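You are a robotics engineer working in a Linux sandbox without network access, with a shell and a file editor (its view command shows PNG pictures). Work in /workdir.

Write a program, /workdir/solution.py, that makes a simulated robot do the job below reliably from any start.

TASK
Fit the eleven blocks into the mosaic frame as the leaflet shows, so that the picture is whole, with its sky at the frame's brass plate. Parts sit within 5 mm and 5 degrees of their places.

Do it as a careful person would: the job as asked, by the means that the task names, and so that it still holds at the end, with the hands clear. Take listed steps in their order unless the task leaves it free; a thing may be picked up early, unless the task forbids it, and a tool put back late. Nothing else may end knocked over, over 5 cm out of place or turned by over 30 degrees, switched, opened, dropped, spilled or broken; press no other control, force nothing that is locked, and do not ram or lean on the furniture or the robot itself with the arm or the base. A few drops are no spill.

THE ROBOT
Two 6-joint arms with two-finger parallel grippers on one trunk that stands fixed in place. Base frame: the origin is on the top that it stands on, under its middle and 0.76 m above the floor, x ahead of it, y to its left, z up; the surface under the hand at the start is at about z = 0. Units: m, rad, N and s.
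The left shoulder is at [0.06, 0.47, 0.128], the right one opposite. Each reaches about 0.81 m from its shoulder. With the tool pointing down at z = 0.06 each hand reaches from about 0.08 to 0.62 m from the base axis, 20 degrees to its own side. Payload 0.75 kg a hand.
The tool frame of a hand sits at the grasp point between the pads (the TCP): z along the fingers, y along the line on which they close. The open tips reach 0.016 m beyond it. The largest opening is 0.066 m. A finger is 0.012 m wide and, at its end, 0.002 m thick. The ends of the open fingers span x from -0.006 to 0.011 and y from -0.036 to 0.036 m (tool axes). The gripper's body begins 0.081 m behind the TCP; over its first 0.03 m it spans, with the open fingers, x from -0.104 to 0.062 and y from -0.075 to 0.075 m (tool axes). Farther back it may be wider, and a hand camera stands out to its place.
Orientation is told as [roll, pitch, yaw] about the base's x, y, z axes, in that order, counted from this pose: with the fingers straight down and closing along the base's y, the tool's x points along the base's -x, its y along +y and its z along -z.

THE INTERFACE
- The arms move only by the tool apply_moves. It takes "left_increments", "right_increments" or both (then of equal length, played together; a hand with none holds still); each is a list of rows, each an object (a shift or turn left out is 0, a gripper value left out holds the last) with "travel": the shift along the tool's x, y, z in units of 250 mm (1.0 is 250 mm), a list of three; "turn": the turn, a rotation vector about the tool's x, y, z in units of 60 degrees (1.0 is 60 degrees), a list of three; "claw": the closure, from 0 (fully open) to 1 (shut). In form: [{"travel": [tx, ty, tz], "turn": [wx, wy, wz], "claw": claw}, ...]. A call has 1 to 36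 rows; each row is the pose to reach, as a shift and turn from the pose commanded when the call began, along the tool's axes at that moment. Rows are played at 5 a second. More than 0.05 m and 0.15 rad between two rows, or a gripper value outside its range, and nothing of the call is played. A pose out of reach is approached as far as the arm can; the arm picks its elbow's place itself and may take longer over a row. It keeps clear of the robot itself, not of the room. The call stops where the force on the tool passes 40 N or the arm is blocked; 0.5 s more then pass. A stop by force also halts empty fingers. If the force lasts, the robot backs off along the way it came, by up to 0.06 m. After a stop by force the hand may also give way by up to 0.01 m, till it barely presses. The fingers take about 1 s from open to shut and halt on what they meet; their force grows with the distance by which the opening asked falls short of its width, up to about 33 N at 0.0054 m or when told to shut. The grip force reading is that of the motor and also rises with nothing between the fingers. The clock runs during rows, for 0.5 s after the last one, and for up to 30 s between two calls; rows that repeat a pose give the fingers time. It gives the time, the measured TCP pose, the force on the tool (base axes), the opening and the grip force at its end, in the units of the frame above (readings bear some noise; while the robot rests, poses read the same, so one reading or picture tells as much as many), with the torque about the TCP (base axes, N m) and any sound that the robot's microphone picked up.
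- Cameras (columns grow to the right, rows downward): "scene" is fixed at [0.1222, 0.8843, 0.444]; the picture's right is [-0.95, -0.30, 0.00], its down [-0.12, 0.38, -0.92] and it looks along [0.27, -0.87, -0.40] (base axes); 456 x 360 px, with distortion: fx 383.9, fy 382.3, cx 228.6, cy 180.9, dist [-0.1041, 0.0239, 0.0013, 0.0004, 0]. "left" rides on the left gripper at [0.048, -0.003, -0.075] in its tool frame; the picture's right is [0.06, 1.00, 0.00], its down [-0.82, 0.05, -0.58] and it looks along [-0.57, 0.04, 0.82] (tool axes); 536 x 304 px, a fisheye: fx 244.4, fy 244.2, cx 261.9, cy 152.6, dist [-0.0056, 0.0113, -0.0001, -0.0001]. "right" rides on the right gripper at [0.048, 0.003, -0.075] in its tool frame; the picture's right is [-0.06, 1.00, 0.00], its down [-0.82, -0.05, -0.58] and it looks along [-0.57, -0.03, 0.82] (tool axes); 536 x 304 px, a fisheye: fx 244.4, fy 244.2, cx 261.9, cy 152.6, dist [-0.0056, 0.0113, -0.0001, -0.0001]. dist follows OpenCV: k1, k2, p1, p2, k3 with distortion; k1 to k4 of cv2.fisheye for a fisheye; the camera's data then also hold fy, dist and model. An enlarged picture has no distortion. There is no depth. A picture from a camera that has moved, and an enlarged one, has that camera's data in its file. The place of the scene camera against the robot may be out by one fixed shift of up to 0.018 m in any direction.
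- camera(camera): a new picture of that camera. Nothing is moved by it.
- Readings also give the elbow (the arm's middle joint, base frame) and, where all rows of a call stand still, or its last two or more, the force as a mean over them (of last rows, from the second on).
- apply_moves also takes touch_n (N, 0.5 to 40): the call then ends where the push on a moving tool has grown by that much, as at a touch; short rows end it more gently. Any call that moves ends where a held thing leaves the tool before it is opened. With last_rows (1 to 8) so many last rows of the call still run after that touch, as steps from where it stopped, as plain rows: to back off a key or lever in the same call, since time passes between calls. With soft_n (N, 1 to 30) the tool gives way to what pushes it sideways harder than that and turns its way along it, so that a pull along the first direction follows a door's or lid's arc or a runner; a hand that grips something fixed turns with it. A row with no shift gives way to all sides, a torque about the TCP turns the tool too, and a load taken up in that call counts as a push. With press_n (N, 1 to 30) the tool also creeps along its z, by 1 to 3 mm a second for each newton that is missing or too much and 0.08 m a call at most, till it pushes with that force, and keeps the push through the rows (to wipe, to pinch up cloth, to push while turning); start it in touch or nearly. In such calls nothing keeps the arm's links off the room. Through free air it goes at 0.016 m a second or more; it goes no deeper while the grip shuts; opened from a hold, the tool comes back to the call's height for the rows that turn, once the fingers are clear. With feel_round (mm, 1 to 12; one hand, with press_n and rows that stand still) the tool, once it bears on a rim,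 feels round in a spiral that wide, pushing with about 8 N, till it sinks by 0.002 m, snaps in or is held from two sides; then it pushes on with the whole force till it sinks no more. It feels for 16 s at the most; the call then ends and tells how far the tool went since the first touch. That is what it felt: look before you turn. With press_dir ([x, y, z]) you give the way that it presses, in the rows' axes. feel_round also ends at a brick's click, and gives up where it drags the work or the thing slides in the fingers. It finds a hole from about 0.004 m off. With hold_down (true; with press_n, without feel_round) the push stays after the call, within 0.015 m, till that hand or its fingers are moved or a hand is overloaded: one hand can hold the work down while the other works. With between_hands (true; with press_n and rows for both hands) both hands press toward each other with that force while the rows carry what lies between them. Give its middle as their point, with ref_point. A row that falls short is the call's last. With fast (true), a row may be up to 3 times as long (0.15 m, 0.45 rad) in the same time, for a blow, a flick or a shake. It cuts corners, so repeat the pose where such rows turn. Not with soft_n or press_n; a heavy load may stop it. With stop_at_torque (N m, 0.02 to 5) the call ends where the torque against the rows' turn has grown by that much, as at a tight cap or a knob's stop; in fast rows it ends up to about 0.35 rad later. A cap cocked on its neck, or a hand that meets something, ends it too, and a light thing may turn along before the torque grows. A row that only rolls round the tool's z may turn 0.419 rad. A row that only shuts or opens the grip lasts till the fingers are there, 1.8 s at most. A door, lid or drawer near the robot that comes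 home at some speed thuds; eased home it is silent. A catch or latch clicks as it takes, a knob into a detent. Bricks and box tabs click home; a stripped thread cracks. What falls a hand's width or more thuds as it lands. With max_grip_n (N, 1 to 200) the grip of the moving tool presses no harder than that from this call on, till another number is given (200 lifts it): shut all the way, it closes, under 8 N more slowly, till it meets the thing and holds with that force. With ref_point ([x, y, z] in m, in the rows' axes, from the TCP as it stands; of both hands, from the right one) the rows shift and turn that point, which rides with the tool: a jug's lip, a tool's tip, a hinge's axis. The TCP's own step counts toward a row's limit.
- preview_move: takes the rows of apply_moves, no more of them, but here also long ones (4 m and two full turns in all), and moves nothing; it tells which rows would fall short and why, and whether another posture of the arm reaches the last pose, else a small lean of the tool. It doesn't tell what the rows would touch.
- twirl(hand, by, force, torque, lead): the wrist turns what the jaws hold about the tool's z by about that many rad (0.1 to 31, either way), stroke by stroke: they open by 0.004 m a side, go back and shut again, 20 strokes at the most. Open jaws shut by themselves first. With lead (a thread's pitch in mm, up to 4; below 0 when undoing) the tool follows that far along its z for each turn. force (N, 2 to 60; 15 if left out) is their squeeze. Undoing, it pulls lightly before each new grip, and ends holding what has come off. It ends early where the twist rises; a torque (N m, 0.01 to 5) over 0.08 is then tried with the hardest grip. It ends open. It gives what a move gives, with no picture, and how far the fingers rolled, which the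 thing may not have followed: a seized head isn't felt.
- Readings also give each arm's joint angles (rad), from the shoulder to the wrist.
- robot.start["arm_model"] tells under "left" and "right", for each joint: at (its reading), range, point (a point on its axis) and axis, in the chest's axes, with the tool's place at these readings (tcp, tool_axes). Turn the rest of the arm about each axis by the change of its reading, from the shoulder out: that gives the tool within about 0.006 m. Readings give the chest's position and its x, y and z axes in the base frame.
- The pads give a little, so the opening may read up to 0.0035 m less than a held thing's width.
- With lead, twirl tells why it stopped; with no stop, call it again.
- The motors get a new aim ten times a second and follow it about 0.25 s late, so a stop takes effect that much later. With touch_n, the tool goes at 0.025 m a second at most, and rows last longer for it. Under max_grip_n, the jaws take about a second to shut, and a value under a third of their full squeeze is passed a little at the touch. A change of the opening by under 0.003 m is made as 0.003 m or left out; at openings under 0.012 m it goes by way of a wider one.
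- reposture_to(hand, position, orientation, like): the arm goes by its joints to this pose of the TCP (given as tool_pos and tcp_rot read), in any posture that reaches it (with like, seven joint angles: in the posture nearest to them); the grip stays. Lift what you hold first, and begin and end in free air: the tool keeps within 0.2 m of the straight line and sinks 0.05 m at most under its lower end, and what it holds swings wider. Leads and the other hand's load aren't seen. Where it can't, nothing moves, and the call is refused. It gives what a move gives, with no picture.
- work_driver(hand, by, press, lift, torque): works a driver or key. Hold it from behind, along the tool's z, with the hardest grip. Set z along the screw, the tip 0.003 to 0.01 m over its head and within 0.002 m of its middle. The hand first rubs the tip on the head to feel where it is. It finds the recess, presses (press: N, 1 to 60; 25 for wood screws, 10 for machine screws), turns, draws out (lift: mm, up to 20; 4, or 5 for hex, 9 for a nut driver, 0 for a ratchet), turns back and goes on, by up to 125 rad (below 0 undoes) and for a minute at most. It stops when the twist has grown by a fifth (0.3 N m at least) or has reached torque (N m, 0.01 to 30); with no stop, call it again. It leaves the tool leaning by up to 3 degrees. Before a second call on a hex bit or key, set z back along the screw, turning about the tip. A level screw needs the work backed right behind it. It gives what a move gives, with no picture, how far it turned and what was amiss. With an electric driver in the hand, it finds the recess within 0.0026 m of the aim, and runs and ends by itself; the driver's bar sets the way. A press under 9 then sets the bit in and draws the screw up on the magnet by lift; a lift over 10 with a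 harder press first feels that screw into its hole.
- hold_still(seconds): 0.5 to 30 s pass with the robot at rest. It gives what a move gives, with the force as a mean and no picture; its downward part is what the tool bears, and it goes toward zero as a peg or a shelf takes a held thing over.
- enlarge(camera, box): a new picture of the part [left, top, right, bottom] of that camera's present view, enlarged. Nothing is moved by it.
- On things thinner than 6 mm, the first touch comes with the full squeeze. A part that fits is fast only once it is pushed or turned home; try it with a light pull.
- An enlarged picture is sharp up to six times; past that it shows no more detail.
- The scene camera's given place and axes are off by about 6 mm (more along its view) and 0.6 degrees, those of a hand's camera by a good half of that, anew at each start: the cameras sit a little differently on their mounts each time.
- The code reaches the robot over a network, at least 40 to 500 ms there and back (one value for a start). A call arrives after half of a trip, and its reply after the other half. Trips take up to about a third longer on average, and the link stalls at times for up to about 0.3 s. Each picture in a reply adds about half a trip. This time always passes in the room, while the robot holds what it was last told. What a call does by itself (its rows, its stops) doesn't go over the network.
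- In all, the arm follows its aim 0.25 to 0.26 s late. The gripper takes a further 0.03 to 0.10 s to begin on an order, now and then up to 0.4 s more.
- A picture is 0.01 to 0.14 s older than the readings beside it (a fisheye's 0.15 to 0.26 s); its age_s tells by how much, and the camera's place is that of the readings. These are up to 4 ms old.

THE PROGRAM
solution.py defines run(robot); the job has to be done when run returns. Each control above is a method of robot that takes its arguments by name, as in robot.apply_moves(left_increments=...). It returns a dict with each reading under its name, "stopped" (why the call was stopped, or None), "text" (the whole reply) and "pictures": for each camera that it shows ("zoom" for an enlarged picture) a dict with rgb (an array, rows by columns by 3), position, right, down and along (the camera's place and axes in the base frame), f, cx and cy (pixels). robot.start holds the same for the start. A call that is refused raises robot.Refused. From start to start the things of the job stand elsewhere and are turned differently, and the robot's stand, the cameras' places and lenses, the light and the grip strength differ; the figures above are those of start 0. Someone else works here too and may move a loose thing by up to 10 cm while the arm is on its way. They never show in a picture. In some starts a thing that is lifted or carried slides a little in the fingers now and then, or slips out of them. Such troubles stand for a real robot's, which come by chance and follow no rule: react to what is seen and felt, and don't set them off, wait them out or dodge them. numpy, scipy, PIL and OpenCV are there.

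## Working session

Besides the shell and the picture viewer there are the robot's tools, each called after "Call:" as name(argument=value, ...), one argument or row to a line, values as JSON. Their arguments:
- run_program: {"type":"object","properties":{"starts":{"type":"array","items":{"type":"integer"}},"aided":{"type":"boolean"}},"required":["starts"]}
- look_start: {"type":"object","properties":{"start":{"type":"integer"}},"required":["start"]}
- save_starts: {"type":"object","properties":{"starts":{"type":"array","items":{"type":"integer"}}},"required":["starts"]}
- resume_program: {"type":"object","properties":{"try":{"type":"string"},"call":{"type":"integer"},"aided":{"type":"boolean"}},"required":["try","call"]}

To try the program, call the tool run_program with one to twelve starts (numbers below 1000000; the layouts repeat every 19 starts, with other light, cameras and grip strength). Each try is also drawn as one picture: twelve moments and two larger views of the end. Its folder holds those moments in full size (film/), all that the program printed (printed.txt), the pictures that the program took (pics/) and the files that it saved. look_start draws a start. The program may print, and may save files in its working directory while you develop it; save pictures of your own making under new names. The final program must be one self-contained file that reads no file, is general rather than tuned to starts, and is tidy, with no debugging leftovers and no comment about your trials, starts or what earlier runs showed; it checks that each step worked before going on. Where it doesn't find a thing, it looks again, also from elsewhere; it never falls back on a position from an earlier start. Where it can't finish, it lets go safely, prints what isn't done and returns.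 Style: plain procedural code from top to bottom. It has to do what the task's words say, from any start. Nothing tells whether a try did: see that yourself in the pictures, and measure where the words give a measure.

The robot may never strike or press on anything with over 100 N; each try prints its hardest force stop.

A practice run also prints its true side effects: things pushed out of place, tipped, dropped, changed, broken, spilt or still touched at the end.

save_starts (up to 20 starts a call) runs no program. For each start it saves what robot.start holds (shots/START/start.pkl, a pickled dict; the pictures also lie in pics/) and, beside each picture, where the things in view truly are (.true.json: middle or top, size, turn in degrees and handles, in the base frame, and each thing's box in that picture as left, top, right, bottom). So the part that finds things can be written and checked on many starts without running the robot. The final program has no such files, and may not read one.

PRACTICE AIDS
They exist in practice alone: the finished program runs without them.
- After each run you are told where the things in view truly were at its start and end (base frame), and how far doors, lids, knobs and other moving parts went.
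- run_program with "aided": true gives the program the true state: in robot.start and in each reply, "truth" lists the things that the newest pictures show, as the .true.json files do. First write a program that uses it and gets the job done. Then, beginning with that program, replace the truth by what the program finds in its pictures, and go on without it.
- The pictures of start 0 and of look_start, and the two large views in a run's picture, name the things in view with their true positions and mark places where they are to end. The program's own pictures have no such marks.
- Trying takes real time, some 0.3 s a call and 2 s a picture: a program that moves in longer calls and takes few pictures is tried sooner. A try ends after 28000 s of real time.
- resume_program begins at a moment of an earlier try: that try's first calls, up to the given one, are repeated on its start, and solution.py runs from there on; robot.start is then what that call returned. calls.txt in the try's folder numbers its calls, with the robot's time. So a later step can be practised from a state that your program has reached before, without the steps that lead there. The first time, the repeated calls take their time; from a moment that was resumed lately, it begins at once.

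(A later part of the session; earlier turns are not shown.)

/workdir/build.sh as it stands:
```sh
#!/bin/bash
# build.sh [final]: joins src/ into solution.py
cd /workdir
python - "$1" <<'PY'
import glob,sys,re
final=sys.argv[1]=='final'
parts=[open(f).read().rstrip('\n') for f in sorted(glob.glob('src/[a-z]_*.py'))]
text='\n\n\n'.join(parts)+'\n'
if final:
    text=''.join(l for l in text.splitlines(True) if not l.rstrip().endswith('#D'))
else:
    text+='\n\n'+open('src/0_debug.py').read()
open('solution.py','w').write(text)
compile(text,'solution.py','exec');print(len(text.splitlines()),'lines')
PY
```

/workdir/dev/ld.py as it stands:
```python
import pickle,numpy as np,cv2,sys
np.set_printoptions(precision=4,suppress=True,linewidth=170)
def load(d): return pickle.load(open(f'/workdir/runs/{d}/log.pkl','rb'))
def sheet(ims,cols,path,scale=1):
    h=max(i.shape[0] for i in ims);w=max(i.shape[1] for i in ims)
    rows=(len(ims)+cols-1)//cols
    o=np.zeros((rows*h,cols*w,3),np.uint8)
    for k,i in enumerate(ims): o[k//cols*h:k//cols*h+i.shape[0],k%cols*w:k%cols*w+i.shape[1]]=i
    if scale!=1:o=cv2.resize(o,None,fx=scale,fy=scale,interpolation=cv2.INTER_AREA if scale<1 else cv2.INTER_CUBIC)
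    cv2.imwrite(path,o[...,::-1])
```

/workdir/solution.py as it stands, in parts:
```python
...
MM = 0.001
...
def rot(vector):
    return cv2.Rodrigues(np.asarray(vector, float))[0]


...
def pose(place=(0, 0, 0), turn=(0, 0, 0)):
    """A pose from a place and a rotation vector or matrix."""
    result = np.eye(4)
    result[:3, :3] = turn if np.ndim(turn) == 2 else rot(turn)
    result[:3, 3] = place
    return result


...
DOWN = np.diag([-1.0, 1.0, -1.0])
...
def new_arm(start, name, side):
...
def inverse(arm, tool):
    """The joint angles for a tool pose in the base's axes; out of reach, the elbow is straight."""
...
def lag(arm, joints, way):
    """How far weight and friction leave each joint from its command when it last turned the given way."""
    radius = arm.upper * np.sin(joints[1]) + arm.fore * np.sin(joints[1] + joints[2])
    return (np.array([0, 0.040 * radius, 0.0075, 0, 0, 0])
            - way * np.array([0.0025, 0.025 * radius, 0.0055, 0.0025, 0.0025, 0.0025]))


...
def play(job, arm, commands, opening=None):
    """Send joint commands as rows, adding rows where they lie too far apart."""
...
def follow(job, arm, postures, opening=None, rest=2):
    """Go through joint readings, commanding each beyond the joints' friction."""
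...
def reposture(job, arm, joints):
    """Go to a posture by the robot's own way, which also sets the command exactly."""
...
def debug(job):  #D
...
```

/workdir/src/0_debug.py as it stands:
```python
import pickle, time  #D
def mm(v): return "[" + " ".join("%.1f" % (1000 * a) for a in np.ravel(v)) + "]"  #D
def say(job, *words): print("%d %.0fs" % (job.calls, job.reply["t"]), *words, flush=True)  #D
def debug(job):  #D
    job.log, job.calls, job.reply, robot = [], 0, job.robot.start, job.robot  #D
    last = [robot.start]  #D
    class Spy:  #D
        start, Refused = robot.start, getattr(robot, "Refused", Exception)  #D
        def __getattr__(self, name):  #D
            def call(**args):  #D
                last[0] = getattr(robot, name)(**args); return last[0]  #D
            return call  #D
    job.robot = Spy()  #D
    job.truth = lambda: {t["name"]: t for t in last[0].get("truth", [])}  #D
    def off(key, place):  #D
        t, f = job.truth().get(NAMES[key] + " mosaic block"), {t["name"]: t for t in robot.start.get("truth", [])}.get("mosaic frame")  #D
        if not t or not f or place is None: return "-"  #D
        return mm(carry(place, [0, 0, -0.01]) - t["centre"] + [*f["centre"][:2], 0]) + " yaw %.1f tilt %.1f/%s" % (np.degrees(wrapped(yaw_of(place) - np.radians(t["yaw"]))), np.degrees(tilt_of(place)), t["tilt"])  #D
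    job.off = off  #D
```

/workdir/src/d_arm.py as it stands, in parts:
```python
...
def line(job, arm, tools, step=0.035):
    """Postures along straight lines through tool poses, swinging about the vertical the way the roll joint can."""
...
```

```bash
cd /workdir; cat src/e_look.py src/f_plan.py
```

```text
# ---------------------------------------------------------------- looking

SURE, LIKELY = 0.7, 0.6
CAMERA_SLACK = np.array([0.01, 0.01, 0.01, 0.03, 0.03, 0.03])
SEATED_SLACK = np.array([0.002, 0.002, 0.0002, 0.003, 0.003, 0.03])


def take_view(job, arm, wide=False):
    """An enlarged picture from the hand, without the fingers and what lies outside the camera's own picture."""
    lens = job.robot.start["pictures"][arm.name]
    rows = len(lens["rgb"])
    half, bottom = (165, rows) if wide else (140, 0.8 * rows)
    box = [int(lens["cx"] - half), 0, int(lens["cx"] + half), int(bottom)]
    picture = job.robot.enlarge(camera=arm.name, box=box)["pictures"]["zoom"]
    arm.joints = inverse(arm, read_camera(picture) @ inv(arm.told_mount))
    view = new_view(picture, tool_of(job, arm) @ arm.mount)
    hide_fingers(view, arm.mount, arm.width)
    v, u = (np.indices(view.hidden.shape) - view.centre[::-1, None, None]) / view.f
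    slant = np.hypot(u, v) + 1e-9
    view.hidden[np.abs(lens["cy"] + lens["f"] * np.arctan(slant) * v / slant - rows / 2) > rows / 2] = 1
    job.calls += 1; view.entry = dict(tag="view", call=job.calls, hand=arm.name, picture=picture, camera=view.camera, mount=arm.mount, width=arm.width, joints=arm.joints, offsets=arm.offsets, room=job.room, held=arm.held, blocks=dict(job.blocks), seated=list(job.seated), truth=job.truth(), found={}); job.log.append(view.entry)  #D
    return view


def viewpoint(target, angles, back):
    return pose(target, Rotation.from_euler("xyz", angles).as_matrix() @ DOWN) @ pose([0, 0, -back])


def sight_frame(job, arm, view, reach=0.006):
    """Find the camera's place from the frame and the blocks in it, and theirs in turn; tells whether it could."""
    pixels = reach * view.f / np.linalg.norm(view.camera[:3, 3] - [0, 0, SEAT_Z])
    covers = {key: job.blocks[key] for key in job.blocks if key not in job.seated}
    if arm.held:
        covers[arm.held] = tool_of(job, arm) @ arm.hold
    places = dict({key: job.blocks[key] for key in job.seated}, frame=job.mosaic)
    slacks = dict({key: SEATED_SLACK for key in job.seated}, frame=FIXED)
    reaches = np.r_[np.geomspace(max(pixels, 6), 3, 6), 2.5]
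    result = fit(view, places, slacks, reaches, CAMERA_SLACK, covers=covers)
    support, spread = result.support["frame"][BORDER], result.spread[0]
    say(job, "   frame", round(support, 2), round(result.share["frame"], 2), mm(spread), "moved", mm(gap(tool_of(job, arm), result.camera @ inv(arm.mount)))); view.entry["frame_fit"] = result  #D
    if support < 0.55 or spread[:3].max() > 0.001 or spread[3:].max() > 0.005:
        return False
    view.camera = result.camera
    learn(job, arm, result.camera @ inv(arm.mount))
    for key in job.seated:
        if result.share[key] > 0.5 and result.support[key][PRINT] > 0.5:
            job.blocks[key] = result.places[key]
    return True


def park(job, arm):
    """Lift the hand and take it to its own side."""
    joints = inverse(arm, pose([0.29, 0.39 * arm.side, 0.22], DOWN))
    if np.abs(arm.joints - joints).max() > 0.1:
        go(job, arm, tool_of(job, arm, joints), WIDEST)
    if arm.stopped:
        reposture(job, arm, joints)


def make_way(job, arm):
    park(job, job.arms[1 - job.arms.index(arm)])


def look_at(job, arm, target, back):
    """A wide view of a spot from as nearly above as the arm can get, or None."""
    make_way(job, arm)
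    scene, load = scenery(job, job.blocks), finger_points(WIDEST)
    leans = sorted(np.mgrid[-2:3, -2:3].reshape(2, -1).T * 0.22, key=np.linalg.norm)
    for roll, pitch in leans:
        goal = viewpoint(target, [roll, pitch, 0], back)
        joints = posture(job, arm, goal)
        if joints is not None and joints[2] > 0.6 and min(room_for(job, arm, scene, joints, load)) > 0.015:
            go(job, arm, goal, WIDEST)
            return take_view(job, arm, wide=True)
    return None


def calibrate(job, arm):
    """Find the camera's place on the hand, the frame, and from the frame the errors of the arm's joints."""
    mounted = False
    for x, y in ((-0.07, 0), (-0.12, 0), (-0.07, 0.12), (-0.07, -0.12), (0, 0), (-0.17, 0.1 * arm.side), (-0.05, 0)):
        view = look_at(job, arm, [x, y, FLOOR_Z], 0.2)
        mount = find_mount(view, arm.mount, arm.width) if view and not mounted else None
        if mount is not None:
            say(job, "mount", arm.name, mm(gap(arm.mount, mount)))  #D
            view.camera, arm.mount, mounted = tool_of(job, arm) @ mount, mount, True
            hide_fingers(view, mount, arm.width)
        frame = find_frame(view, np.array([x + 0.07, y, RIM_Z]), 0.25) if view else None
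        if frame is not None and mounted:
            break
    else:
        raise Setback("the %s camera did not find the frame and its own fingers" % arm.name)
    job.mosaic = pose(turn=[0, 0, np.round(yaw_of(frame) / (np.pi / 2)) * np.pi / 2])
    learn(job, arm, job.mosaic @ inv(frame) @ tool_of(job, arm))
    for target, angles in (([-0.07, 0.05 * arm.side, FLOOR_Z], [0, 0, -1.5 * arm.side]),
                           ([-0.07, -0.02 * arm.side, FLOOR_Z], [-0.45 * arm.side, 0, 0.9 * arm.side])):
        goal = viewpoint(target, angles, 0.12)
        if route(job, arm, scenery(job, job.blocks), tool_of(job, arm), goal, finger_points(WIDEST)):
            go(job, arm, goal)
            sight_frame(job, arm, take_view(job, arm, wide=True), 0.015)
    say(job, "calibrated", arm.name, mm(arm.offsets), mm(gap(np.eye(4), job.room)))  #D


def covers_of(job, key):
    return {other: job.blocks[other] for other in job.blocks if other != key}


def search(job, keys, near=None):
    """Look over the table, from the given spot outward, till all these blocks are found."""
    spots = [(x, y, 0.21) for y in (-0.3, 0.3) for x in (-0.07, 0.05)] + [(-0.19, -0.3, 0.21), (0.14, -0.27, 0.28)]
    spots += [(x, y, 0.21) for y in (0.3, -0.1, 0.1, -0.42, 0.42) for x in (-0.2, -0.11, -0.01, 0.08)]
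    if near is not None:
        spots = [(near[0] + x, near[1], 0.2) for x in (-0.02, -0.11, 0.06)] + sorted(
            spots, key=lambda spot: np.hypot(spot[0] - near[0], spot[1] - near[1]))
    scores = dict.fromkeys(keys, 0)
    for count, (x, y, back) in enumerate(spots):
        wanted = [key for key in keys if scores[key] < (SURE if count < 5 and near is None else LIKELY)]
        if not wanted:
            break
        arm = job.arms[int(carry(job.room, [x, y, 0])[1] < 0)]
        view = look_at(job, arm, [x, y, 0.03], back)
        for key in wanted if view else ():
            place, score = find_block(view, key, np.array([x + 0.04, y, 0.028]), 0.22)
            if score > max(scores[key], LIKELY):
                job.blocks[key], scores[key] = place, score
                say(job, "found", key, round(score, 2), "off", job.off(key, place)); view.entry["found"][key] = place  #D


def sight_block(job, arm, key, reach):
    """Look at a block near the hand and note where it is now; tells how far that is from where it was."""
    view, before = take_view(job, arm), job.blocks[key]
    if np.abs(before[:2, 3]).max() < 0.11:
        sight_frame(job, arm, view)
    place, score = track_block(view, key, before, reach=reach, covers=covers_of(job, key))
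    if score < SURE:
        place, score = max((place, score), find_block(view, key, before[:3, 3], 0.12), key=lambda found: found[1])
    say(job, "  sight", key, round(score, 2), "moved", mm(gap(before, place)), "off", job.off(key, place)); view.entry["found"][key] = place  #D
    if score < LIKELY - 0.1:
        job.lost[key] = job.blocks.pop(key)[:3, 3]
        raise Setback("the %s block is not where it was" % NAMES[key])
    job.blocks[key] = place
    return np.abs(gap(before, place))


def sight_load(job, arm):
    """Look at the held block and note how it sits between the fingers now; gives the view."""
    key, view, tool = arm.held, take_view(job, arm), tool_of(job, arm)
    place, score = track_block(view, key, tool @ arm.hold, reach=0.003)
    if score < SURE:
        place, score = max([(place, score)] + [
            track_block(view, key, tool @ nudged(arm.hold, np.array([0, 0, 0.003, 0, pitch, 0])), reach=0.008)
            for pitch in (0, -0.25, 0.25)], key=lambda found: found[1])
    say(job, "   load", key, round(score, 2), "width", arm.width, "slid", mm(gap(arm.hold, inv(tool) @ place)), "off", job.off(key, place)); view.entry["found"][key] = place  #D
    if score < LIKELY - 0.1 or arm.width < 0.02:
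        raise Setback("the %s block is not in the hand" % NAMES[key])
    arm.hold = inv(tool) @ place
    return view
# ---------------------------------------------------------------- choosing a grip

DEPTH = 8.5 * MM
PLAY = 6 * MM  # how far the fingers open to let go
HOVER = 0.036


def spans(spots, x):
    """The stretches of cells that the line at x crosses, as their middles and lengths."""
    ys = np.sort(spots[np.abs(spots[:, 0] - x) < CELL / 2, 1])
    runs = np.split(ys, np.nonzero(np.diff(ys) > 1.5 * CELL)[0] + 1)
    return {(round(run.mean(), 5), len(run)) for run in runs if len(run)}


def grips(key):
    """Ways to hold the block by two opposite sides, with the tool's pose in the block's axes."""
    result = []
    for quarter in range(4):
        turn = rot([0, 0, quarter * np.pi / 2])
        spots = CELLS[key] @ turn[:2, :2]
        for x in np.arange(spots[:, 0].min() - 0.007, spots[:, 0].max() + 0.008, 0.007):
            for y, count in sorted(spans(spots, x - 0.006) & spans(spots, x + 0.006)):
                for pitch in np.radians([0, -15, 15, -28, 28, -40, 38]) if count < 3 else ():
                    width, lever = count * CELL - 2 * INSET, abs(x - spots[:, 0].mean())
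                    tip = pose(turn @ [x, y, 0.004 * abs(pitch) - DEPTH], turn @ rot([0, pitch, 0]) @ DOWN)
                    cost = 20 * lever + 8 * abs(y - spots[:, 1].mean()) + (3.5 if pitch < 0 else 2.5) * pitch ** 2
                    result.append(SimpleNamespace(tool=tip @ pose(-TIP), width=width, cost=cost,
                                                  opening=min(width + 0.015, WIDEST)))
    return result


def strain(job, arm, scene, tools, extra, least):
    """A cost for passing through these poses that grows near joint limits and obstacles; infinite if impossible."""
    postures = [posture(job, arm, tool) for tool in tools]
    if any(joints is None for joints in postures) or np.ptp(postures, axis=0).max() > 1:
        return np.inf
    cost = 0
    for joints in postures:
        body, fingers = room_for(job, arm, scene, joints, extra)
        if body < 0 or fingers < least:
            return np.inf
        margin = np.minimum(joints - LOWEST, HIGHEST - joints)
        cost = max(cost, 60 * max(0.012 - body, 0) + 150 * max(3 * least - fingers, 0)
                   + 3 * max(0.35 - margin[2], 0) + 8 * max(0.1 - margin.min(), 0))
    return cost


def pick_cost(job, arm, scene, place, grip):
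    tool = place @ grip.tool
    tools = [tool @ pose([0, 0, -back]) for back in (0, 0.02, 0.05)] + [shifted(tool, [0, 0, 0.025])]
    return strain(job, arm, scene, tools, finger_points(grip.opening), 0.0017)


def seat_cost(job, arm, scene, key, grip):
    """Fingers that must stop on a neighbour's top and let the block fall the last bit cost extra."""
    tool = job.mosaic @ home(key) @ grip.tool
    for rise in (0, 0.003, DEPTH + 0.003):
        tools = [shifted(tool, [0, 0, z]) for z in (rise, HOVER)]
        cost = strain(job, arm, scene, tools, finger_points(grip.width + PLAY + 0.003), 0.0003)
        if cost < np.inf:
            break
    return cost + 100 * rise


def stages(job, key, scene):
    """Free, level places on the board and on the table, those on the block's way first."""
    places, corners = [], block_points(key)
    corners = corners[corners[:, 2] == 0]
    for x, y, yaw in np.mgrid[-0.24:0.07:0.03, -0.36:0.37:0.06, 0:6.28:np.pi / 6].reshape(3, -1).T:
        place = pose([x, y, THICK + BOARD_Z * (x > -0.12)], [0, 0, yaw])
        top = carry(place, corners)
        if (x < -0.12 or top[:, 0].min() > -0.12) and distance(top, np.vstack([scene.low, scene.tall])) > 0.0195:
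            places.append(place)
    ends = (job.blocks[key], job.mosaic @ home(key))
    return sorted(places, key=lambda place: sum(np.linalg.norm(gap(end, place) * [1, 1, 1, 0, 0, 0.04]) for end in ends))


def can_carry(job, arm, scene, key, grip, goal):
    """Whether clear ways lead to the block and from there to over the goal."""
    tool = job.blocks[key] @ grip.tool
    return bool(route(job, arm, scenery(job, job.blocks), tool_of(job, arm), tool @ pose([0, 0, -0.05]),
                      finger_points(WIDEST))
                and route(job, arm, scene, shifted(tool, [0, 0, 0.025]), shifted(goal @ grip.tool, [0, 0, HOVER]),
                          load_of(key, inv(grip.tool), grip.width)))


def plan(job, key):
    """The arm, the grip and, if the block must be put down and taken anew on its way, the place for that."""
    place, everything, rest = job.blocks[key], scenery(job, job.blocks), scenery(job, covers_of(job, key))
    takes, seats, plans = [], [], []
    for grip in grips(key):
        for arm in job.arms:
            taking = grip.cost + pick_cost(job, arm, everything, place, grip) + job.shun.get(grip.tool.tobytes(), 0)
            seating = seat_cost(job, arm, rest, key, grip)
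            takes.append((taking, arm, grip))
            seats.append((grip.cost + seating, arm, grip))
            plans.append((taking + seating, arm, grip, None))
    takes, seats = (sorted((option for option in options if option[0] < np.inf), key=lambda option: option[0])
                    for options in (takes, seats))
    if takes and seats and min(option[0] for option in plans) > takes[0][0] + seats[0][0] + 1.5:
        for stage in stages(job, key, rest)[:250]:
            there = scenery(job, dict(job.blocks, **{key: stage}))
            onward = min(cost + pick_cost(job, arm, there, stage, grip) for cost, arm, grip in seats[:6])
            for cost, arm, grip in takes[:6] if onward < np.inf else ():
                plans.append((cost + pick_cost(job, arm, there, stage, grip) + onward + 1.5, arm, grip, stage))
            if sum(option[0] < np.inf and option[3] is not None for option in plans) > 60:
                break
    for cost, arm, grip, stage in sorted(plans, key=lambda option: round(option[0], 1) if option[0] < np.inf else 99)[:25]:
        if cost < np.inf and can_carry(job, arm, rest, key, grip, job.mosaic @ home(key) if stage is None else stage):
            say(job, "plan", key, arm.name, "cost", round(cost, 2), "at", mm(carry(grip.tool, TIP)), "width", round(grip.width, 3), "yaw", round(np.degrees(yaw_of(grip.tool @ pose(turn=DOWN)))), "pitch", round(np.degrees(np.arcsin(grip.tool[2, 0]))), "stage", None if stage is None else mm(gap(np.eye(4), stage)))  #D
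            return arm, grip, stage
    return None
```

```bash
cd /workdir; cat src/g_task.py; cat dev/lib.py dev/sv.py
```

```text
# ---------------------------------------------------------------- handling the blocks

# Where to leave each block, east and north of its place in millimetres, so that those to come have room.
LEAVE = {"S": (-2, 2), "h": (-2, 2), "m": (0, 2), "c": (0.5, -1), "T": (-2, 0), "k": (2, 2),
         "N": (-2.5, 0), "P": (2.5, 1.5), "Z": (-1, 0), "L": (-1, -0.5), "B": (0, 0)}


def pick(job, arm, key, grip):
    """Close in on the block, looking twice on the way, take it and lift it."""
    make_way(job, arm)
    go(job, arm, job.blocks[key] @ grip.tool @ pose([0, 0, -0.05]), grip.opening)
    for back, reach in ((DEPTH + 0.007, 0.012), (0, 0.003)):
        moved = sight_block(job, arm, key, reach)
        if moved[:3].max() > reach + 0.002 or pick_cost(job, arm, scenery(job, job.blocks), job.blocks[key], grip) > 99:
            raise Setback("the %s block lies differently than was thought" % NAMES[key])
        tool = job.blocks[key] @ grip.tool @ pose([0, 0, -back])
        if back:
            straight(job, arm, tool)
    ease(job, arm, tool, TIP, 3)
    say(job, "  at grip", mm(gap(tool @ pose(TIP), tool_of(job, arm) @ pose(TIP))))  #D
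    if gap(tool, tool_of(job, arm))[2] > 0.0012:
        ease(job, arm, tool, TIP)
        say(job, "  at grip", mm(gap(tool @ pose(TIP), tool_of(job, arm) @ pose(TIP))))  #D
    if gap(tool, tool_of(job, arm))[2] > 0.004:
        raise Setback("the fingers did not get down beside the %s block" % NAMES[key])
    set_fingers(job, arm, 0)
    if abs(arm.width - grip.width + 0.0015) > 0.004:
        raise Setback("the fingers missed the %s block" % NAMES[key])
    arm.held, arm.hold = key, inv(grip.tool)
    del job.blocks[key]
    straight(job, arm, shifted(tool, [0, 0, 0.025]))
    sight_load(job, arm)


def let_go(job, arm):
    """Open the fingers a little, lift the hand off the block and see where the block has come to lie."""
    key, tool = arm.held, tool_of(job, arm)
    job.blocks[key], arm.held = tool @ arm.hold, None
    set_fingers(job, arm, min(arm.width + PLAY + 0.002, WIDEST))
    straight(job, arm, shifted(tool, [0, 0, 0.022]), rest=0)
    straight(job, arm, shifted(tool, [0, 0, 0.022]) @ pose([0, 0, -0.025]), opening=WIDEST, rest=3)
    sight_block(job, arm, key, 0.006)


def set_down(job, arm, place):
    go(job, arm, shifted(place, [0, 0, HOVER]) @ inv(arm.hold))
    sight_load(job, arm)
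    straight(job, arm, shifted(place, [0, 0, -0.001]) @ inv(arm.hold), 0.008)
    let_go(job, arm)


def spot(job, key, east, north, up, yaw=0):
    """The block's pose in the room when it is this far from its place."""
    return job.mosaic @ home(key) @ pose([east, north, up], [0, 0, yaw])


def entry(job, key):
    """East, north and yaw at which the block best passes between its neighbours, and the room it has there."""
    solids = np.vstack([boxes(GROUND)] + [block_boxes(other, job.blocks[other]) for other in job.seated])
    points = at_height(np.vstack([outline(key), walk(outline(key), 0.003)[0]]), -THICK / 2)

    def room(shift):
        return distances(carry(spot(job, key, *shift[:2] * MM, 0, shift[2] / 50), points), solids) / MM

    best = minimize(lambda shift: np.exp(-room(shift) / 0.7).sum() + 0.03 * (shift ** 2 * [1, 1, 4]).sum(),
                    np.zeros(3), method="Powell").x
    return best * [MM, MM, 1 / 50], room(best).min() * MM


def miss(job, arm, place):
    """How far, at most, the held block's foot is from that of a block at this place, sideways and upward."""
    corners = at_height(outline(arm.held), -THICK)
    off = carry(tool_of(job, arm) @ arm.hold, corners) - carry(place, corners)
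    return np.linalg.norm(off[:, :2], axis=1).max(), off[:, 2].mean()


def steer(job, arm, place, rows=2):
    ease(job, arm, place @ inv(arm.hold), carry(arm.hold, [0, 0, -THICK]), rows)
    say(job, "   steer", mm(gap(inv(job.mosaic) @ place @ pose([0, 0, -THICK]), inv(job.mosaic) @ tool_of(job, arm) @ arm.hold @ pose([0, 0, -THICK]))), job.reply[arm.name + "_wrist_force"])  #D


def sight_both(job, arm):
    if not sight_frame(job, arm, sight_load(job, arm)):
        print("frame not seen")  #D
    say(job, "   now", mm(gap(home(arm.held) @ pose([0, 0, -THICK]), inv(job.mosaic) @ tool_of(job, arm) @ arm.hold @ pose([0, 0, -THICK]))), "off", job.off(arm.held, tool_of(job, arm) @ arm.hold))  #D


def insert(job, arm):
    """Lower the held block between its neighbours, then past the lower rim, and leave it there."""
    key = arm.held
    go(job, arm, spot(job, key, 0, 0, HOVER) @ inv(arm.hold))
    sight_both(job, arm)
    (east, north, yaw), room = entry(job, key)
    say(job, "  entry", mm([east, north, yaw]), "room", mm(room))  #D
    above = spot(job, key, east, north, THICK + 0.004, yaw)
    straight(job, arm, above @ inv(arm.hold), 0.005)
    sight_both(job, arm)
    for _ in range(4):
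        if miss(job, arm, above)[0] < max(0.4 * room, 0.0003):
            break
        steer(job, arm, above, 1)
    steer(job, arm, spot(job, key, east, north, 0.0145, yaw), 4)
    sight_both(job, arm)
    if miss(job, arm, spot(job, key, east, north, 0.0145, yaw))[1] > 0.0035:
        raise Setback("the %s block caught on a neighbour" % NAMES[key])
    rows, columns = np.nonzero(TILING == key)
    inward = np.array([int(0 in columns) - int(6 in columns), int(5 in rows) - int(0 in rows)])
    east, north = np.where(inward, 0.002 * inward, [east, north])
    if inward.any():
        steer(job, arm, spot(job, key, east, north, 0.0145))
    fingers, scene = carry(inv(arm.hold), finger_points(arm.width + PLAY + 0.003)), scenery(job, job.blocks)
    rise = next((z for z in np.arange(0, 0.012, MM)
                 if distance(carry(spot(job, key, east, north, z), fingers), scene.low) > 0), 0.012)
    steer(job, arm, spot(job, key, east, north, rise), 4)
    sight_both(job, arm)
    steer(job, arm, spot(job, key, *np.array(LEAVE[key]) * MM, rise))
    let_go(job, arm)


def is_seated(job, key):
    off = gap(home(key), inv(job.mosaic) @ job.blocks[key])
    say(job, "SEAT", key, mm(off))  #D
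    return np.hypot(*off[:2]) < 0.0045 and abs(off[2]) < 0.002 and np.linalg.norm(off[3:]) < 0.06


def advance(job, key):
    """Take one block one step on: find it, put it where it can be taken better, or fit it."""
    if key not in job.blocks:
        search(job, [key], job.lost.get(key))
    if key not in job.blocks:
        raise Setback("the %s block was not found" % NAMES[key])
    if is_seated(job, key):
        job.seated.append(key)
        return
    steps = plan(job, key)
    if steps is None:
        raise Setback("the %s block cannot be gripped" % NAMES[key])
    arm, grip, stage = steps
    pick(job, arm, key, grip)
    if stage is None:
        insert(job, arm)
    else:
        set_down(job, arm, stage)


def run(robot):
    job = SimpleNamespace(robot=robot, arms=[new_arm(robot.start, "left", 1), new_arm(robot.start, "right", -1)],
                          room=pose([0.33, -0.04, 0]), mosaic=np.eye(4), blocks={}, seated=[], lost={}, shun={},
                          doubt=np.diag([0.1, 0.1, 0.001, 0.001, 0.001, 0.02] + ([0.04] * 5 + [0.06]) * 2) ** 2)
    debug(job)  #D
    try:
        for arm in job.arms:
            reposture(job, arm, inverse(arm, pose([0.29, 0.39 * arm.side, 0.22], DOWN)))
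        for arm in job.arms:
            calibrate(job, arm)
        search(job, list(NAMES))
        for key in NAMES:
            for attempt in range(6):
                try:
                    if key not in job.seated:
                        advance(job, key)
                except Setback as why:
                    print("SETBACK", why)
                    if any(arm.held for arm in job.arms):
                        raise
            if key not in job.seated:
                break
        for arm in job.arms:
            park(job, arm)
    except Setback as why:
        print("Not done:", why)
    finally:  #D
        pickle.dump(job.log, open("log.pkl", "wb"))  #D
import pickle,time,sys,os,glob
for _f in sorted(glob.glob('/workdir/src/[a-z]_*.py'))+['/workdir/src/0_debug.py']: exec(compile(open(_f).read(),_f,'exec'))
from ld import load,sheet
campose=read_camera;readpose=read_tool
def draw(im,view,key,place,col,camera=None):
    camera=view.camera if camera is None else camera
    if key in NAMES: cv2.polylines(im,[np.int32(np.clip(project(view,carry(inv(camera)@place,at_height(outline(key),0))),-9999,9999)*16)],True,col,1,cv2.LINE_AA,4)
    else:
        for x,y in ((98.5,84.5),(112.5,98.5)):
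            for a in project(view,carry(inv(camera)@place,at_height(walk(rectangle(-x,x,-y,y)*MM,.004)[0],RIM_Z))):cv2.circle(im,tuple(np.int32(np.clip(a,-9,999))),1,col,-1)
def start_of(d): return pickle.load(open('/workdir/shots/%d/start.pkl'%(int(d.split('start')[1])%19),'rb'))
def view_of(e,lens=None):
    v=new_view(e['picture'],e['camera']);hide_fingers(v,e['mount'],e['width'])
    vv,u=(np.indices(v.hidden.shape)-v.centre[::-1,None,None])/v.f;s=np.hypot(u,vv)+1e-9
    v.hidden[np.abs(152.6+244.4*np.arctan(s)*vv/s-152)>152]=1
    return v
MOS=pose(turn=[0,0,-np.pi/2])
def shown(e):
    v=view_of(e);im=e['picture']['rgb'].copy();im[v.hidden>0]//=2
    for k,p in e['found'].items():
        if p is not None:draw(im,v,k,p,(255,0,255),e['frame_fit'].camera if 'frame_fit' in e and not e['held'] and e.get('frame_ok') else None)
    if 'frame_fit' in e:
        r=e['frame_fit']
        for k,p in r.places.items():draw(im,v,k,p,(0,255,0),r.camera)
    cv2.putText(im,'%d %s %s'%(e['call'],e['hand'],e['held'] or ''),(5,22),0,.7,(255,255,0),2);return im
from lib import *
L=load(sys.argv[1]);calls=[int(a) for a in sys.argv[2:] if '-' not in a]+[c for a in sys.argv[2:] if '-' in a for c in range(int(a.split('-')[0]),int(a.split('-')[1])+1)]
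ims=[shown(e) for e in L if e['tag']=='view' and e['call'] in calls]
cols=min(4,len(ims));sheet(ims,cols,'../v/a.png',min(1,1700/536/cols))
```

```bash
cd /workdir; cat dev/x1.py | head -40; cat dev/ld.py; cat runs/011_start8/printed.txt | cut -c1-400 | head -30; python - <<'E'
import pickle
s=pickle.load(open('shots/0/start.pkl','rb'))
print(s.keys())
import pprint
pprint.pprint(s['arm_model']['left'],width=200)
E
```

```text
def run(robot):
    job = SimpleNamespace(robot=robot, arms=[new_arm(robot.start, "left", 1), new_arm(robot.start, "right", -1)],
                          room=pose([0.30, -0.05, 0]), mosaic=pose(turn=[0,0,-np.pi/2]), blocks={}, seated=[], lost={}, shun={})
    debug(job)
    for arm in job.arms:
        reposture(job, arm, inverse(arm, pose([0.29, 0.39 * arm.side, 0.22], DOWN)))
    arm=job.arms[0]
    def preview(T):
        row=inv(links(arm,arm.command)[-1])@T
        r=robot.preview_move(left_increments=[dict(travel=(row[:3,3]/.25).tolist(),turn=(rotvec(row)*3/np.pi).tolist())])
        return r
    go(job,arm,pose([-0.02,0.05,0.12],rot([0,0,-.8])@DOWN))
    r=preview(pose([0.27,0,0.12],rot([0,0,-.8])@DOWN));print(r.keys());print(r['text'])
    for z in (0.04,0.12,0.22):
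      for yaw in (0,-1.57,-2.4,-3.1):
        out=[]
        for x in np.arange(0.26,0.07,-0.01):
            r=preview(pose([x,0,z],rot([0,0,yaw])@DOWN))
            if 'short' in r['text'] and 'no row' not in r['text'].lower() and 'none' not in r['text'].lower():break
        print(z,yaw,round(x,2),r['text'][:300].replace('\n',' | '))
    goal=viewpoint([-0.07, 0.02 * -1, FLOOR_Z], [-0.45 , 0, 0.9 ],0.12)
    go(job,arm,viewpoint([-0.07, 0.05, FLOOR_Z], [0, 0, -1.5],0.12))
    P=line(job,arm,[tool_of(job,arm),goal])
    for i in range(0,len(P),5):
        follow(job,arm,P[i:i+5]);print(i,mm(arm.joints-arm.command),[l for l in job.reply['text'].split('\n') if not l.startswith(('left_','right_','chest'))],job.reply['stopped'])
        if np.abs(arm.joints-arm.command).max()>.08:break
    set_fingers(job,arm,WIDEST);print(mm(arm.joints-arm.command),job.reply['text'])
import pickle,numpy as np,cv2,sys
np.set_printoptions(precision=4,suppress=True,linewidth=170)
def load(d): return pickle.load(open(f'/workdir/runs/{d}/log.pkl','rb'))
def sheet(ims,cols,path,scale=1):
    h=max(i.shape[0] for i in ims);w=max(i.shape[1] for i in ims)
    rows=(len(ims)+cols-1)//cols
    o=np.zeros((rows*h,cols*w,3),np.uint8)
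    for k,i in enumerate(ims): o[k//cols*h:k//cols*h+i.shape[0],k%cols*w:k%cols*w+i.shape[1]]=i
    if scale!=1:o=cv2.resize(o,None,fx=scale,fy=scale,interpolation=cv2.INTER_AREA if scale<1 else cv2.INTER_CUBIC)
    cv2.imwrite(path,o[...,::-1])
dict_keys(['stopped', 'text', 'every row is in reach', 'truth', 'pictures'])
every row is in reach
0.04 0 0.16 left hand would fall short: row 1 (row 1: the arm would meet the robot's body; short by 0.014 m and 0.07 rad; no clear posture reaches the last pose from here; it does with the tool turned by [-0.262, 0.0, 0.0] rad about the base axes)
0.04 -1.57 0.16 left hand would fall short: row 1 (row 1: the arm would meet the robot's body; short by 0.013 m and 0.07 rad; no clear posture reaches the last pose from here; it does with the tool turned by [0.0, 0.262, 0.0] rad about the base axes)
0.04 -2.4 0.16 left hand would fall short: row 1 (row 1: the arm would meet the robot's body; short by 0.013 m and 0.14 rad; no clear posture reaches the last pose from here; it does with the tool turned by [0.192, 0.175, 0.0] rad about the base axes)
0.04 -3.1 0.16 left hand would fall short: row 1 (row 1: the arm would meet the robot's body; short by 0.013 m and 0.192 rad; no clear posture reaches the last pose from here; it does with the tool turned by [-0.262, -0.017, 0.0] rad about the base axes)
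0.12 0 0.16 left hand would fall short: row 1 (row 1: the arm would meet the robot's body; short by 0.011 m and 0.07 rad; no clear posture reaches the last pose from here; it does with the tool turned by [-0.262, 0.0, 0.0] rad about the base axes)
0.12 -1.57 0.16 left hand would fall short: row 1 (row 1: the arm would meet the robot's body; short by 0.01 m and 0.07 rad; no clear posture reaches the last pose from here; it does with the tool turned by [0.0, 0.262, 0.0] rad about the base axes)
0.12 -2.4 0.16 left hand would fall short: row 1 (row 1: the arm would meet the robot's body; short by 0.011 m and 0.14 rad; no clear posture reaches the last pose from here; it does with the tool turned by [0.192, 0.175, 0.0] rad about the base axes)
0.12 -3.1 0.16 left hand would fall short: row 1 (row 1: the arm would meet the robot's body; short by 0.01 m and 0.192 rad; no clear posture reaches the last pose from here; it does with the tool turned by [-0.192, 0.175, 0.0] rad about the base axes)
0.22 0 0.16 left hand would fall short: row 1 (row 1: the arm would meet the robot's body; short by 0.014 m and 0.07 rad; no clear posture reaches the last pose from here; it does with the tool turned by [-0.262, 0.0, 0.0] rad about the base axes)
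0.22 -1.57 0.16 left hand would fall short: row 1 (row 1: the arm would meet the robot's body; short by 0.013 m and 0.07 rad; no clear posture reaches the last pose from here; it does with the tool turned by [-0.262, 0.0, 0.0] rad about the base axes)
0.22 -2.4 0.16 left hand would fall short: row 1 (row 1: the arm would meet the robot's body; short by 0.013 m and 0.14 rad; no clear posture reaches the last pose from here; it does with the tool turned by [-0.262, 0.017, 0.0] rad about the base axes)
0.22 -3.1 0.16 left hand would fall short: row 1 (row 1: the arm would meet the robot's body; short by 0.013 m and 0.192 rad; no clear posture reaches the last pose from here; it does with the tool turned by [-0.192, 0.175, 0.0] rad about the base axes)
0 [-1.6 34.4 1.2 1.6 2.9 1.8] ['t: 36.9', "left joints allow a turn about the tool's z of: [3.142, -2.793]"] None
5 [4.7 33.7 1.0 0.6 3.1 2.7] ['t: 39.0', "left joints allow a turn about the tool's z of: [3.665, -2.269]"] None
10 [3.0 33.1 -3.8 -2.5 9.7 4.9] ['t: 41.1', "left joints allow a turn about the tool's z of: [4.363, -1.745]"] None
15 [30.3 7.0 -3.5 -74.4 15.0 171.7] ['t: 42.8', "left hand out of reach, approached as far as the arm can: row 5 (row 5: the arm would meet the robot's body; short by 0.013 m and 0.105 rad)", "left joints allow a turn about the tool's z of: [4.887, -1.047]"] None
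[30.3 6.6 -3.2 -74.4 15.1 171.8] t: 43.9
left_tool_pos: [0.1968, -0.0299, 0.129]
left_tcp_rot: [-0.363, 0.002, 0.477]
left_wrist_force: [3.3, -11.8, -0.4]
left_mean force: [3.13, -11.97, 0.11]
left_torque: [0.08, 0.11, 0.05]
left_width: 0.066
left_grip_force: 0.0
left_joint angles: [1.335, 0.347, 0.0, 1.473, -0.101, 0.969, 1.854]
left_elbow: [0.097, 0.316, 0.3902]
right_tool_pos: [0.2892, -0.3903, 0.2156]
right_tcp_rot: [-0.009, 0.015, -0.004]
dict_keys(['stopped', 'text', 't', 'left_tool_pos', 'left_tcp_rot', 'left_wrist_force', 'left_torque', 'left_width', 'left_grip_force', 'left_joint angles', 'left_elbow', 'right_tool_pos', 'right_tcp_rot', 'right_wrist_force', 'right_torque', 'right_width', 'right_grip_force', 'right_joint angles', 'right_elbow', 'chest position', 'chest axes', 'pictures', 'arm_model'])
{'at': [0.72449, 0.18623, 0.0, 1.35158, -0.00017, 1.62036, 0.72082],
 'axis': [[0.0, 0.0, -1.0], [0.6628, 0.7488, 0.0], [0.0, 0.0, 0.0], [0.6628, 0.7488, 0.0], [-0.7484, 0.6624, -0.0328], [0.6628, 0.7488, 0.0001], [0.0125, -0.0113, 0.9999]],
 'point': [[0.06, 0.47, -0.048], [0.06, 0.47, 0.0], [0.06, 0.47, 0.0], [0.1454, 0.3944, 0.2838], [0.2951, 0.2619, 0.2904], [0.37, 0.1957, 0.2937], [0.3686, 0.1968, 0.1889]],
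 'range': [[-3.05433, 3.05433], [-1.81514, 1.22173], [0.0, 0.0], [0.03491, 3.10669], [-3.05433, 3.05433], [-1.8326, 2.19911], [-3.05433, 3.05433]],
 'slides': [False, False, False, False, False, False, False],
 'tcp': [0.3675, 0.1979, 0.0939],
 'tool_axes': [[-0.9999, 0.0029, 0.0117], [0.003, 0.9999, 0.0112], [-0.0117, 0.0113, -0.9999]]}
```

```bash
cd /workdir; cat > dev/x2.py <<'E'
def run(robot):
    job = SimpleNamespace(robot=robot, arms=[new_arm(robot.start, "left", 1), new_arm(robot.start, "right", -1)],
                          room=pose([0.30, -0.05, 0]), mosaic=pose(turn=[0,0,-np.pi/2]), blocks={}, seated=[], lost={}, shun={})
    debug(job)
    rng=np.random.default_rng(int(robot.start["left_tool_pos"][0]*1e4))
    for arm in job.arms:
        reposture(job, arm, inverse(arm, pose([0.29, 0.39 * arm.side, 0.22], DOWN)))
    out=[];t0=time.time()
    for arm in job.arms:
        for p in ([0.27,0.05*arm.side,0.10],[0.36,-0.04*arm.side,0.10]):
            q0=inverse(arm,pose(p,rot([0,0,-1.0*arm.side])@DOWN))
            follow(job,arm,np.linspace(arm.joints,q0,12)[1:])
            for i in range(40):
                c=arm.joints-lag(arm,arm.joints,np.zeros(6));a=arm.joints;c0=arm.command
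                play(job,arm,[c]);b=arm.joints
                s=np.where(np.abs(b-q0)>.015,-np.sign(b-q0),rng.choice([-1,1],6))
                d=s*rng.uniform(1,1*np.array([14,35,25,14,18,14]))*MM*(rng.random(6)>.25)
                play(job,arm,[c+d]*2)
                out.append(dict(hand=arm.name,p=p,c0=c0,a=a,c=c,b=b,d=d,e=arm.joints,q=job.reply[arm.name+"_joint angles"],f=job.reply[arm.name+"_wrist_force"]))
        follow(job,arm,np.linspace(arm.joints,inverse(arm, pose([0.29, 0.39 * arm.side, 0.22], DOWN)),12)[1:])
    print(time.time()-t0,job.reply["t"])
    pickle.dump(out,open("log.pkl","wb"))
E
./build.sh; cat dev/x2.py >> solution.py
```

```text
1361 lines
```

Call:
run_program(
  starts=[0,1],
)

```text
start 0: the program ran to its end; ended at 333 s after 328 calls; force stops 0; side effects: none; picture: runs/012_start0/film.png
truly, at the start (base frame, m): square mosaic block middle [0.257, -0.454, 0.01], turned -144.0 degrees; short mosaic block middle [0.407, -0.367, 0.019], turned -175.0 degrees; middling mosaic block middle [0.408, -0.27, 0.019], turned 92.0 degrees; corner mosaic block middle [0.209, -0.289, 0.015], turned -18.0 degrees; hook mosaic block middle [0.311, -0.197, 0.019], turned -89.0 degrees; tee mosaic block middle [0.408, 0.185, 0.019], turned 89.0 degrees; notched mosaic block middle [0.292, 0.273, 0.019], turned -88.0 degrees; thick mosaic block middle [0.408, -0.185, 0.019], turned 91.0 degrees; long mosaic block middle [0.303, 0.411, 0.018], turned 78.0 degrees; zigzag mosaic block middle [0.292, 0.185, 0.019], turned -92.0 degrees; boot mosaic block middle [0.408, 0.273, 0.019], turned 90.0 degrees; drying box door middle [0.501, -0.226, 0.127], turned to 0.0 degrees (shut 0.0, open 110.0); mosaic leaflet middle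 [0.555, 0.18, 0.143], turned -90.0 degrees; mosaic frame middle [0.35, 0.0, 0.021], turned -90.0 degrees; mosaic work board middle [0.35, 0.0, 0.008], turned -90.0 degrees; paint cup middle [0.42, 0.45, 0.03], turned -90.0 degrees
truly, at the end (base frame, m): square mosaic block middle [0.257, -0.454, 0.01], turned -144.0 degrees; short mosaic block middle [0.407, -0.367, 0.019], turned -175.0 degrees; middling mosaic block middle [0.408, -0.27, 0.019], turned 92.0 degrees; corner mosaic block middle [0.209, -0.289, 0.015], turned -18.0 degrees; hook mosaic block middle [0.311, -0.197, 0.019], turned -89.0 degrees; tee mosaic block middle [0.408, 0.185, 0.019], turned 89.0 degrees; notched mosaic block middle [0.292, 0.273, 0.019], turned -88.0 degrees; thick mosaic block middle [0.408, -0.185, 0.019], turned 91.0 degrees; long mosaic block middle [0.303, 0.411, 0.018], turned 78.0 degrees; zigzag mosaic block middle [0.292, 0.185, 0.019], turned -92.0 degrees; boot mosaic block middle [0.408, 0.273, 0.019], turned 90.0 degrees; paint cup middle [0.42, 0.45, 0.03], turned -90.0 degrees; drying box plug middle [0.42, -0.598, 0.16], turned 180.0 degrees; drying box knob middle [0.494, -0.404, 0.08], turned to -35.0 degrees (shut -35.0, open 35.0); drying box door middle [0.501, -0.226, 0.127], turned to 0.0 degrees (shut 0.0, open 110.0); glue bowl middle [0.42, 0.565, 0.021], turned -90.0 degrees
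truly, parts that move: drying box door turns from 0 (shut) to 110 (open) degrees: 0 at the start, 0 to 0 on the way, 0 at the end; drying box knob turns from -35 (shut) to 35 (open) degrees: -35 at the start, -35 to -35 on the way, -35 at the end
238.2120759487152 332.7

start 1: the program ran to its end; ended at 349 s after 328 calls; force stops 0; side effects: none; picture: runs/012_start1/film.png
truly, at the start (base frame, m): square mosaic block middle [0.279, -0.428, 0.015], turned 165.0 degrees; short mosaic block middle [0.365, -0.362, 0.019], turned -102.0 degrees; middling mosaic block middle [0.479, -0.317, 0.015], turned 0.0 degrees; corner mosaic block middle [0.267, -0.269, 0.019], turned -126.0 degrees; hook mosaic block middle [0.292, -0.185, 0.019], turned -89.0 degrees; tee mosaic block middle [0.419, 0.17, 0.019], turned 95.0 degrees; notched mosaic block middle [0.275, 0.28, 0.019], turned -67.0 degrees; thick mosaic block middle [0.431, -0.208, 0.019], turned 72.0 degrees; long mosaic block middle [0.269, 0.395, 0.019], turned 45.0 degrees; zigzag mosaic block middle [0.275, 0.176, 0.019], turned -65.0 degrees; boot mosaic block middle [0.408, 0.273, 0.019], turned 90.0 degrees; drying box door middle [0.501, -0.226, 0.127], turned to -0.0 degrees (shut 0.0, open 110.0); mosaic leaflet middle [0.555, 0.18, 0.143], turned -90.0 degrees; drying box knob middle [0.494, -0.404, 0.08], turned to -35.0 degrees (shut -35.0, open 35.0); mosaic frame middle [0.35, 0.0, 0.021], turned -90.0 degrees; mosaic work board middle [0.35, 0.0, 0.008], turned -90.0 degrees
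truly, at the end (base frame, m): square mosaic block middle [0.279, -0.428, 0.015], turned 165.0 degrees; short mosaic block middle [0.365, -0.362, 0.019], turned -102.0 degrees; middling mosaic block middle [0.479, -0.317, 0.015], turned 0.0 degrees; corner mosaic block middle [0.267, -0.269, 0.019], turned -126.0 degrees; hook mosaic block middle [0.292, -0.185, 0.019], turned -89.0 degrees; tee mosaic block middle [0.419, 0.17, 0.019], turned 95.0 degrees; notched mosaic block middle [0.275, 0.28, 0.019], turned -67.0 degrees; thick mosaic block middle [0.431, -0.208, 0.019], turned 72.0 degrees; long mosaic block middle [0.269, 0.395, 0.019], turned 45.0 degrees; zigzag mosaic block middle [0.275, 0.176, 0.019], turned -65.0 degrees; boot mosaic block middle [0.408, 0.273, 0.019], turned 90.0 degrees; paint cup middle [0.42, 0.45, 0.03], turned -90.0 degrees; drying box plug middle [0.42, -0.598, 0.16], turned 180.0 degrees; drying box knob middle [0.494, -0.404, 0.08], turned to -35.0 degrees (shut -35.0, open 35.0); drying box door middle [0.501, -0.226, 0.127], turned to -0.0 degrees (shut 0.0, open 110.0); glue bowl middle [0.42, 0.565, 0.021], turned -90.0 degrees
truly, parts that move: drying box door turns from 0 (shut) to 110 (open) degrees: -0 at the start, -0 to -0 on the way, -0 at the end; drying box knob turns from -35 (shut) to 35 (open) degrees: -35 at the start, -35 to -35 on the way, -35 at the end
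250.45360493659973 349.3
```

```bash
cd /workdir/dev; python -c "import matplotlib; print(matplotlib.__version__)"; cat > plot.py <<'E'
import numpy as np,cv2
COL=[(220,0,0),(0,130,0),(0,0,230),(200,130,0),(160,0,160),(0,160,160),(90,90,90),(0,0,0)]
def scatter(series,title='',w=420,h=300,xr=None,yr=None,lines=False):
    im=np.full((h,w,3),255,np.uint8)
    X=np.concatenate([np.asarray(s[0],float) for s in series]);Y=np.concatenate([np.asarray(s[1],float) for s in series])
    xr=xr or (X.min(),X.max()+1e-9);yr=yr or (Y.min(),Y.max()+1e-9)
    def P(x,y):return int(35+(x-xr[0])/(xr[1]-xr[0])*(w-45)),int(h-20-(y-yr[0])/(yr[1]-yr[0])*(h-40))
    def ticks(r):
        s=10**np.floor(np.log10((r[1]-r[0])/4));s*=[k for k in (1,2,5,10) if (r[1]-r[0])/(s*k)<10][0]
        return np.arange(np.ceil(r[0]/s),np.floor(r[1]/s)+1)*s
    for x in ticks(xr):cv2.line(im,P(x,yr[0]),P(x,yr[1]),(150,)*3 if x==0 else (225,)*3);cv2.putText(im,'%g'%round(x,6),(P(x,0)[0]-10,h-5),0,.35,(0,0,0))
    for y in ticks(yr):cv2.line(im,P(xr[0],y),P(xr[1],y),(150,)*3 if y==0 else (225,)*3);cv2.putText(im,'%g'%round(y,6),(2,P(0,y)[1]+4),0,.35,(0,0,0))
    for s,c in zip(series,COL*5):
        pts=[P(x,y) for x,y in zip(*s)]
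        for p in pts:cv2.circle(im,p,2,c,-1)
        if lines:cv2.polylines(im,[np.int32(pts)],False,c)
    cv2.putText(im,title,(40,14),0,.45,(0,0,0));return im
E
cat > f1.py <<'E'
from lib import *
from plot import *
ims=[];N='waist shoulder elbow forearm wrist roll'.split()
G=[]
for r in ('012_start0','012_start1'):
    L=load(r)
    for g in range(4):G.append(L[40*g:40*g+40])
for j in range(6):
    ims.append(scatter([([1e3*e['d'][j] for e in g],[1e3*(e['e'][j]-e['b'][j]) for e in g]) for g in G],N[j]+' moved vs step',540,380))
sheet(ims,3,'../v/a.png')
print(np.abs([e['b']-e['a'] for g in G for e in g]).mean(0)*1e3,np.abs([e['b']-e['a'] for g in G for e in g]).max(0)*1e3)
E
python f1.py
```

```text
[ 0.3096  5.4995 12.2714  0.8128  7.2421  0.8078] [  4.4777  66.0784 108.4001   5.5274  59.395    4.3103]Traceback (most recent call last):
  File "<string>", line 1, in <module>
    import matplotlib; print(matplotlib.__version__)
    ^^^^^^^^^^^^^^^^^
ModuleNotFoundError: No module named 'matplotlib'
```

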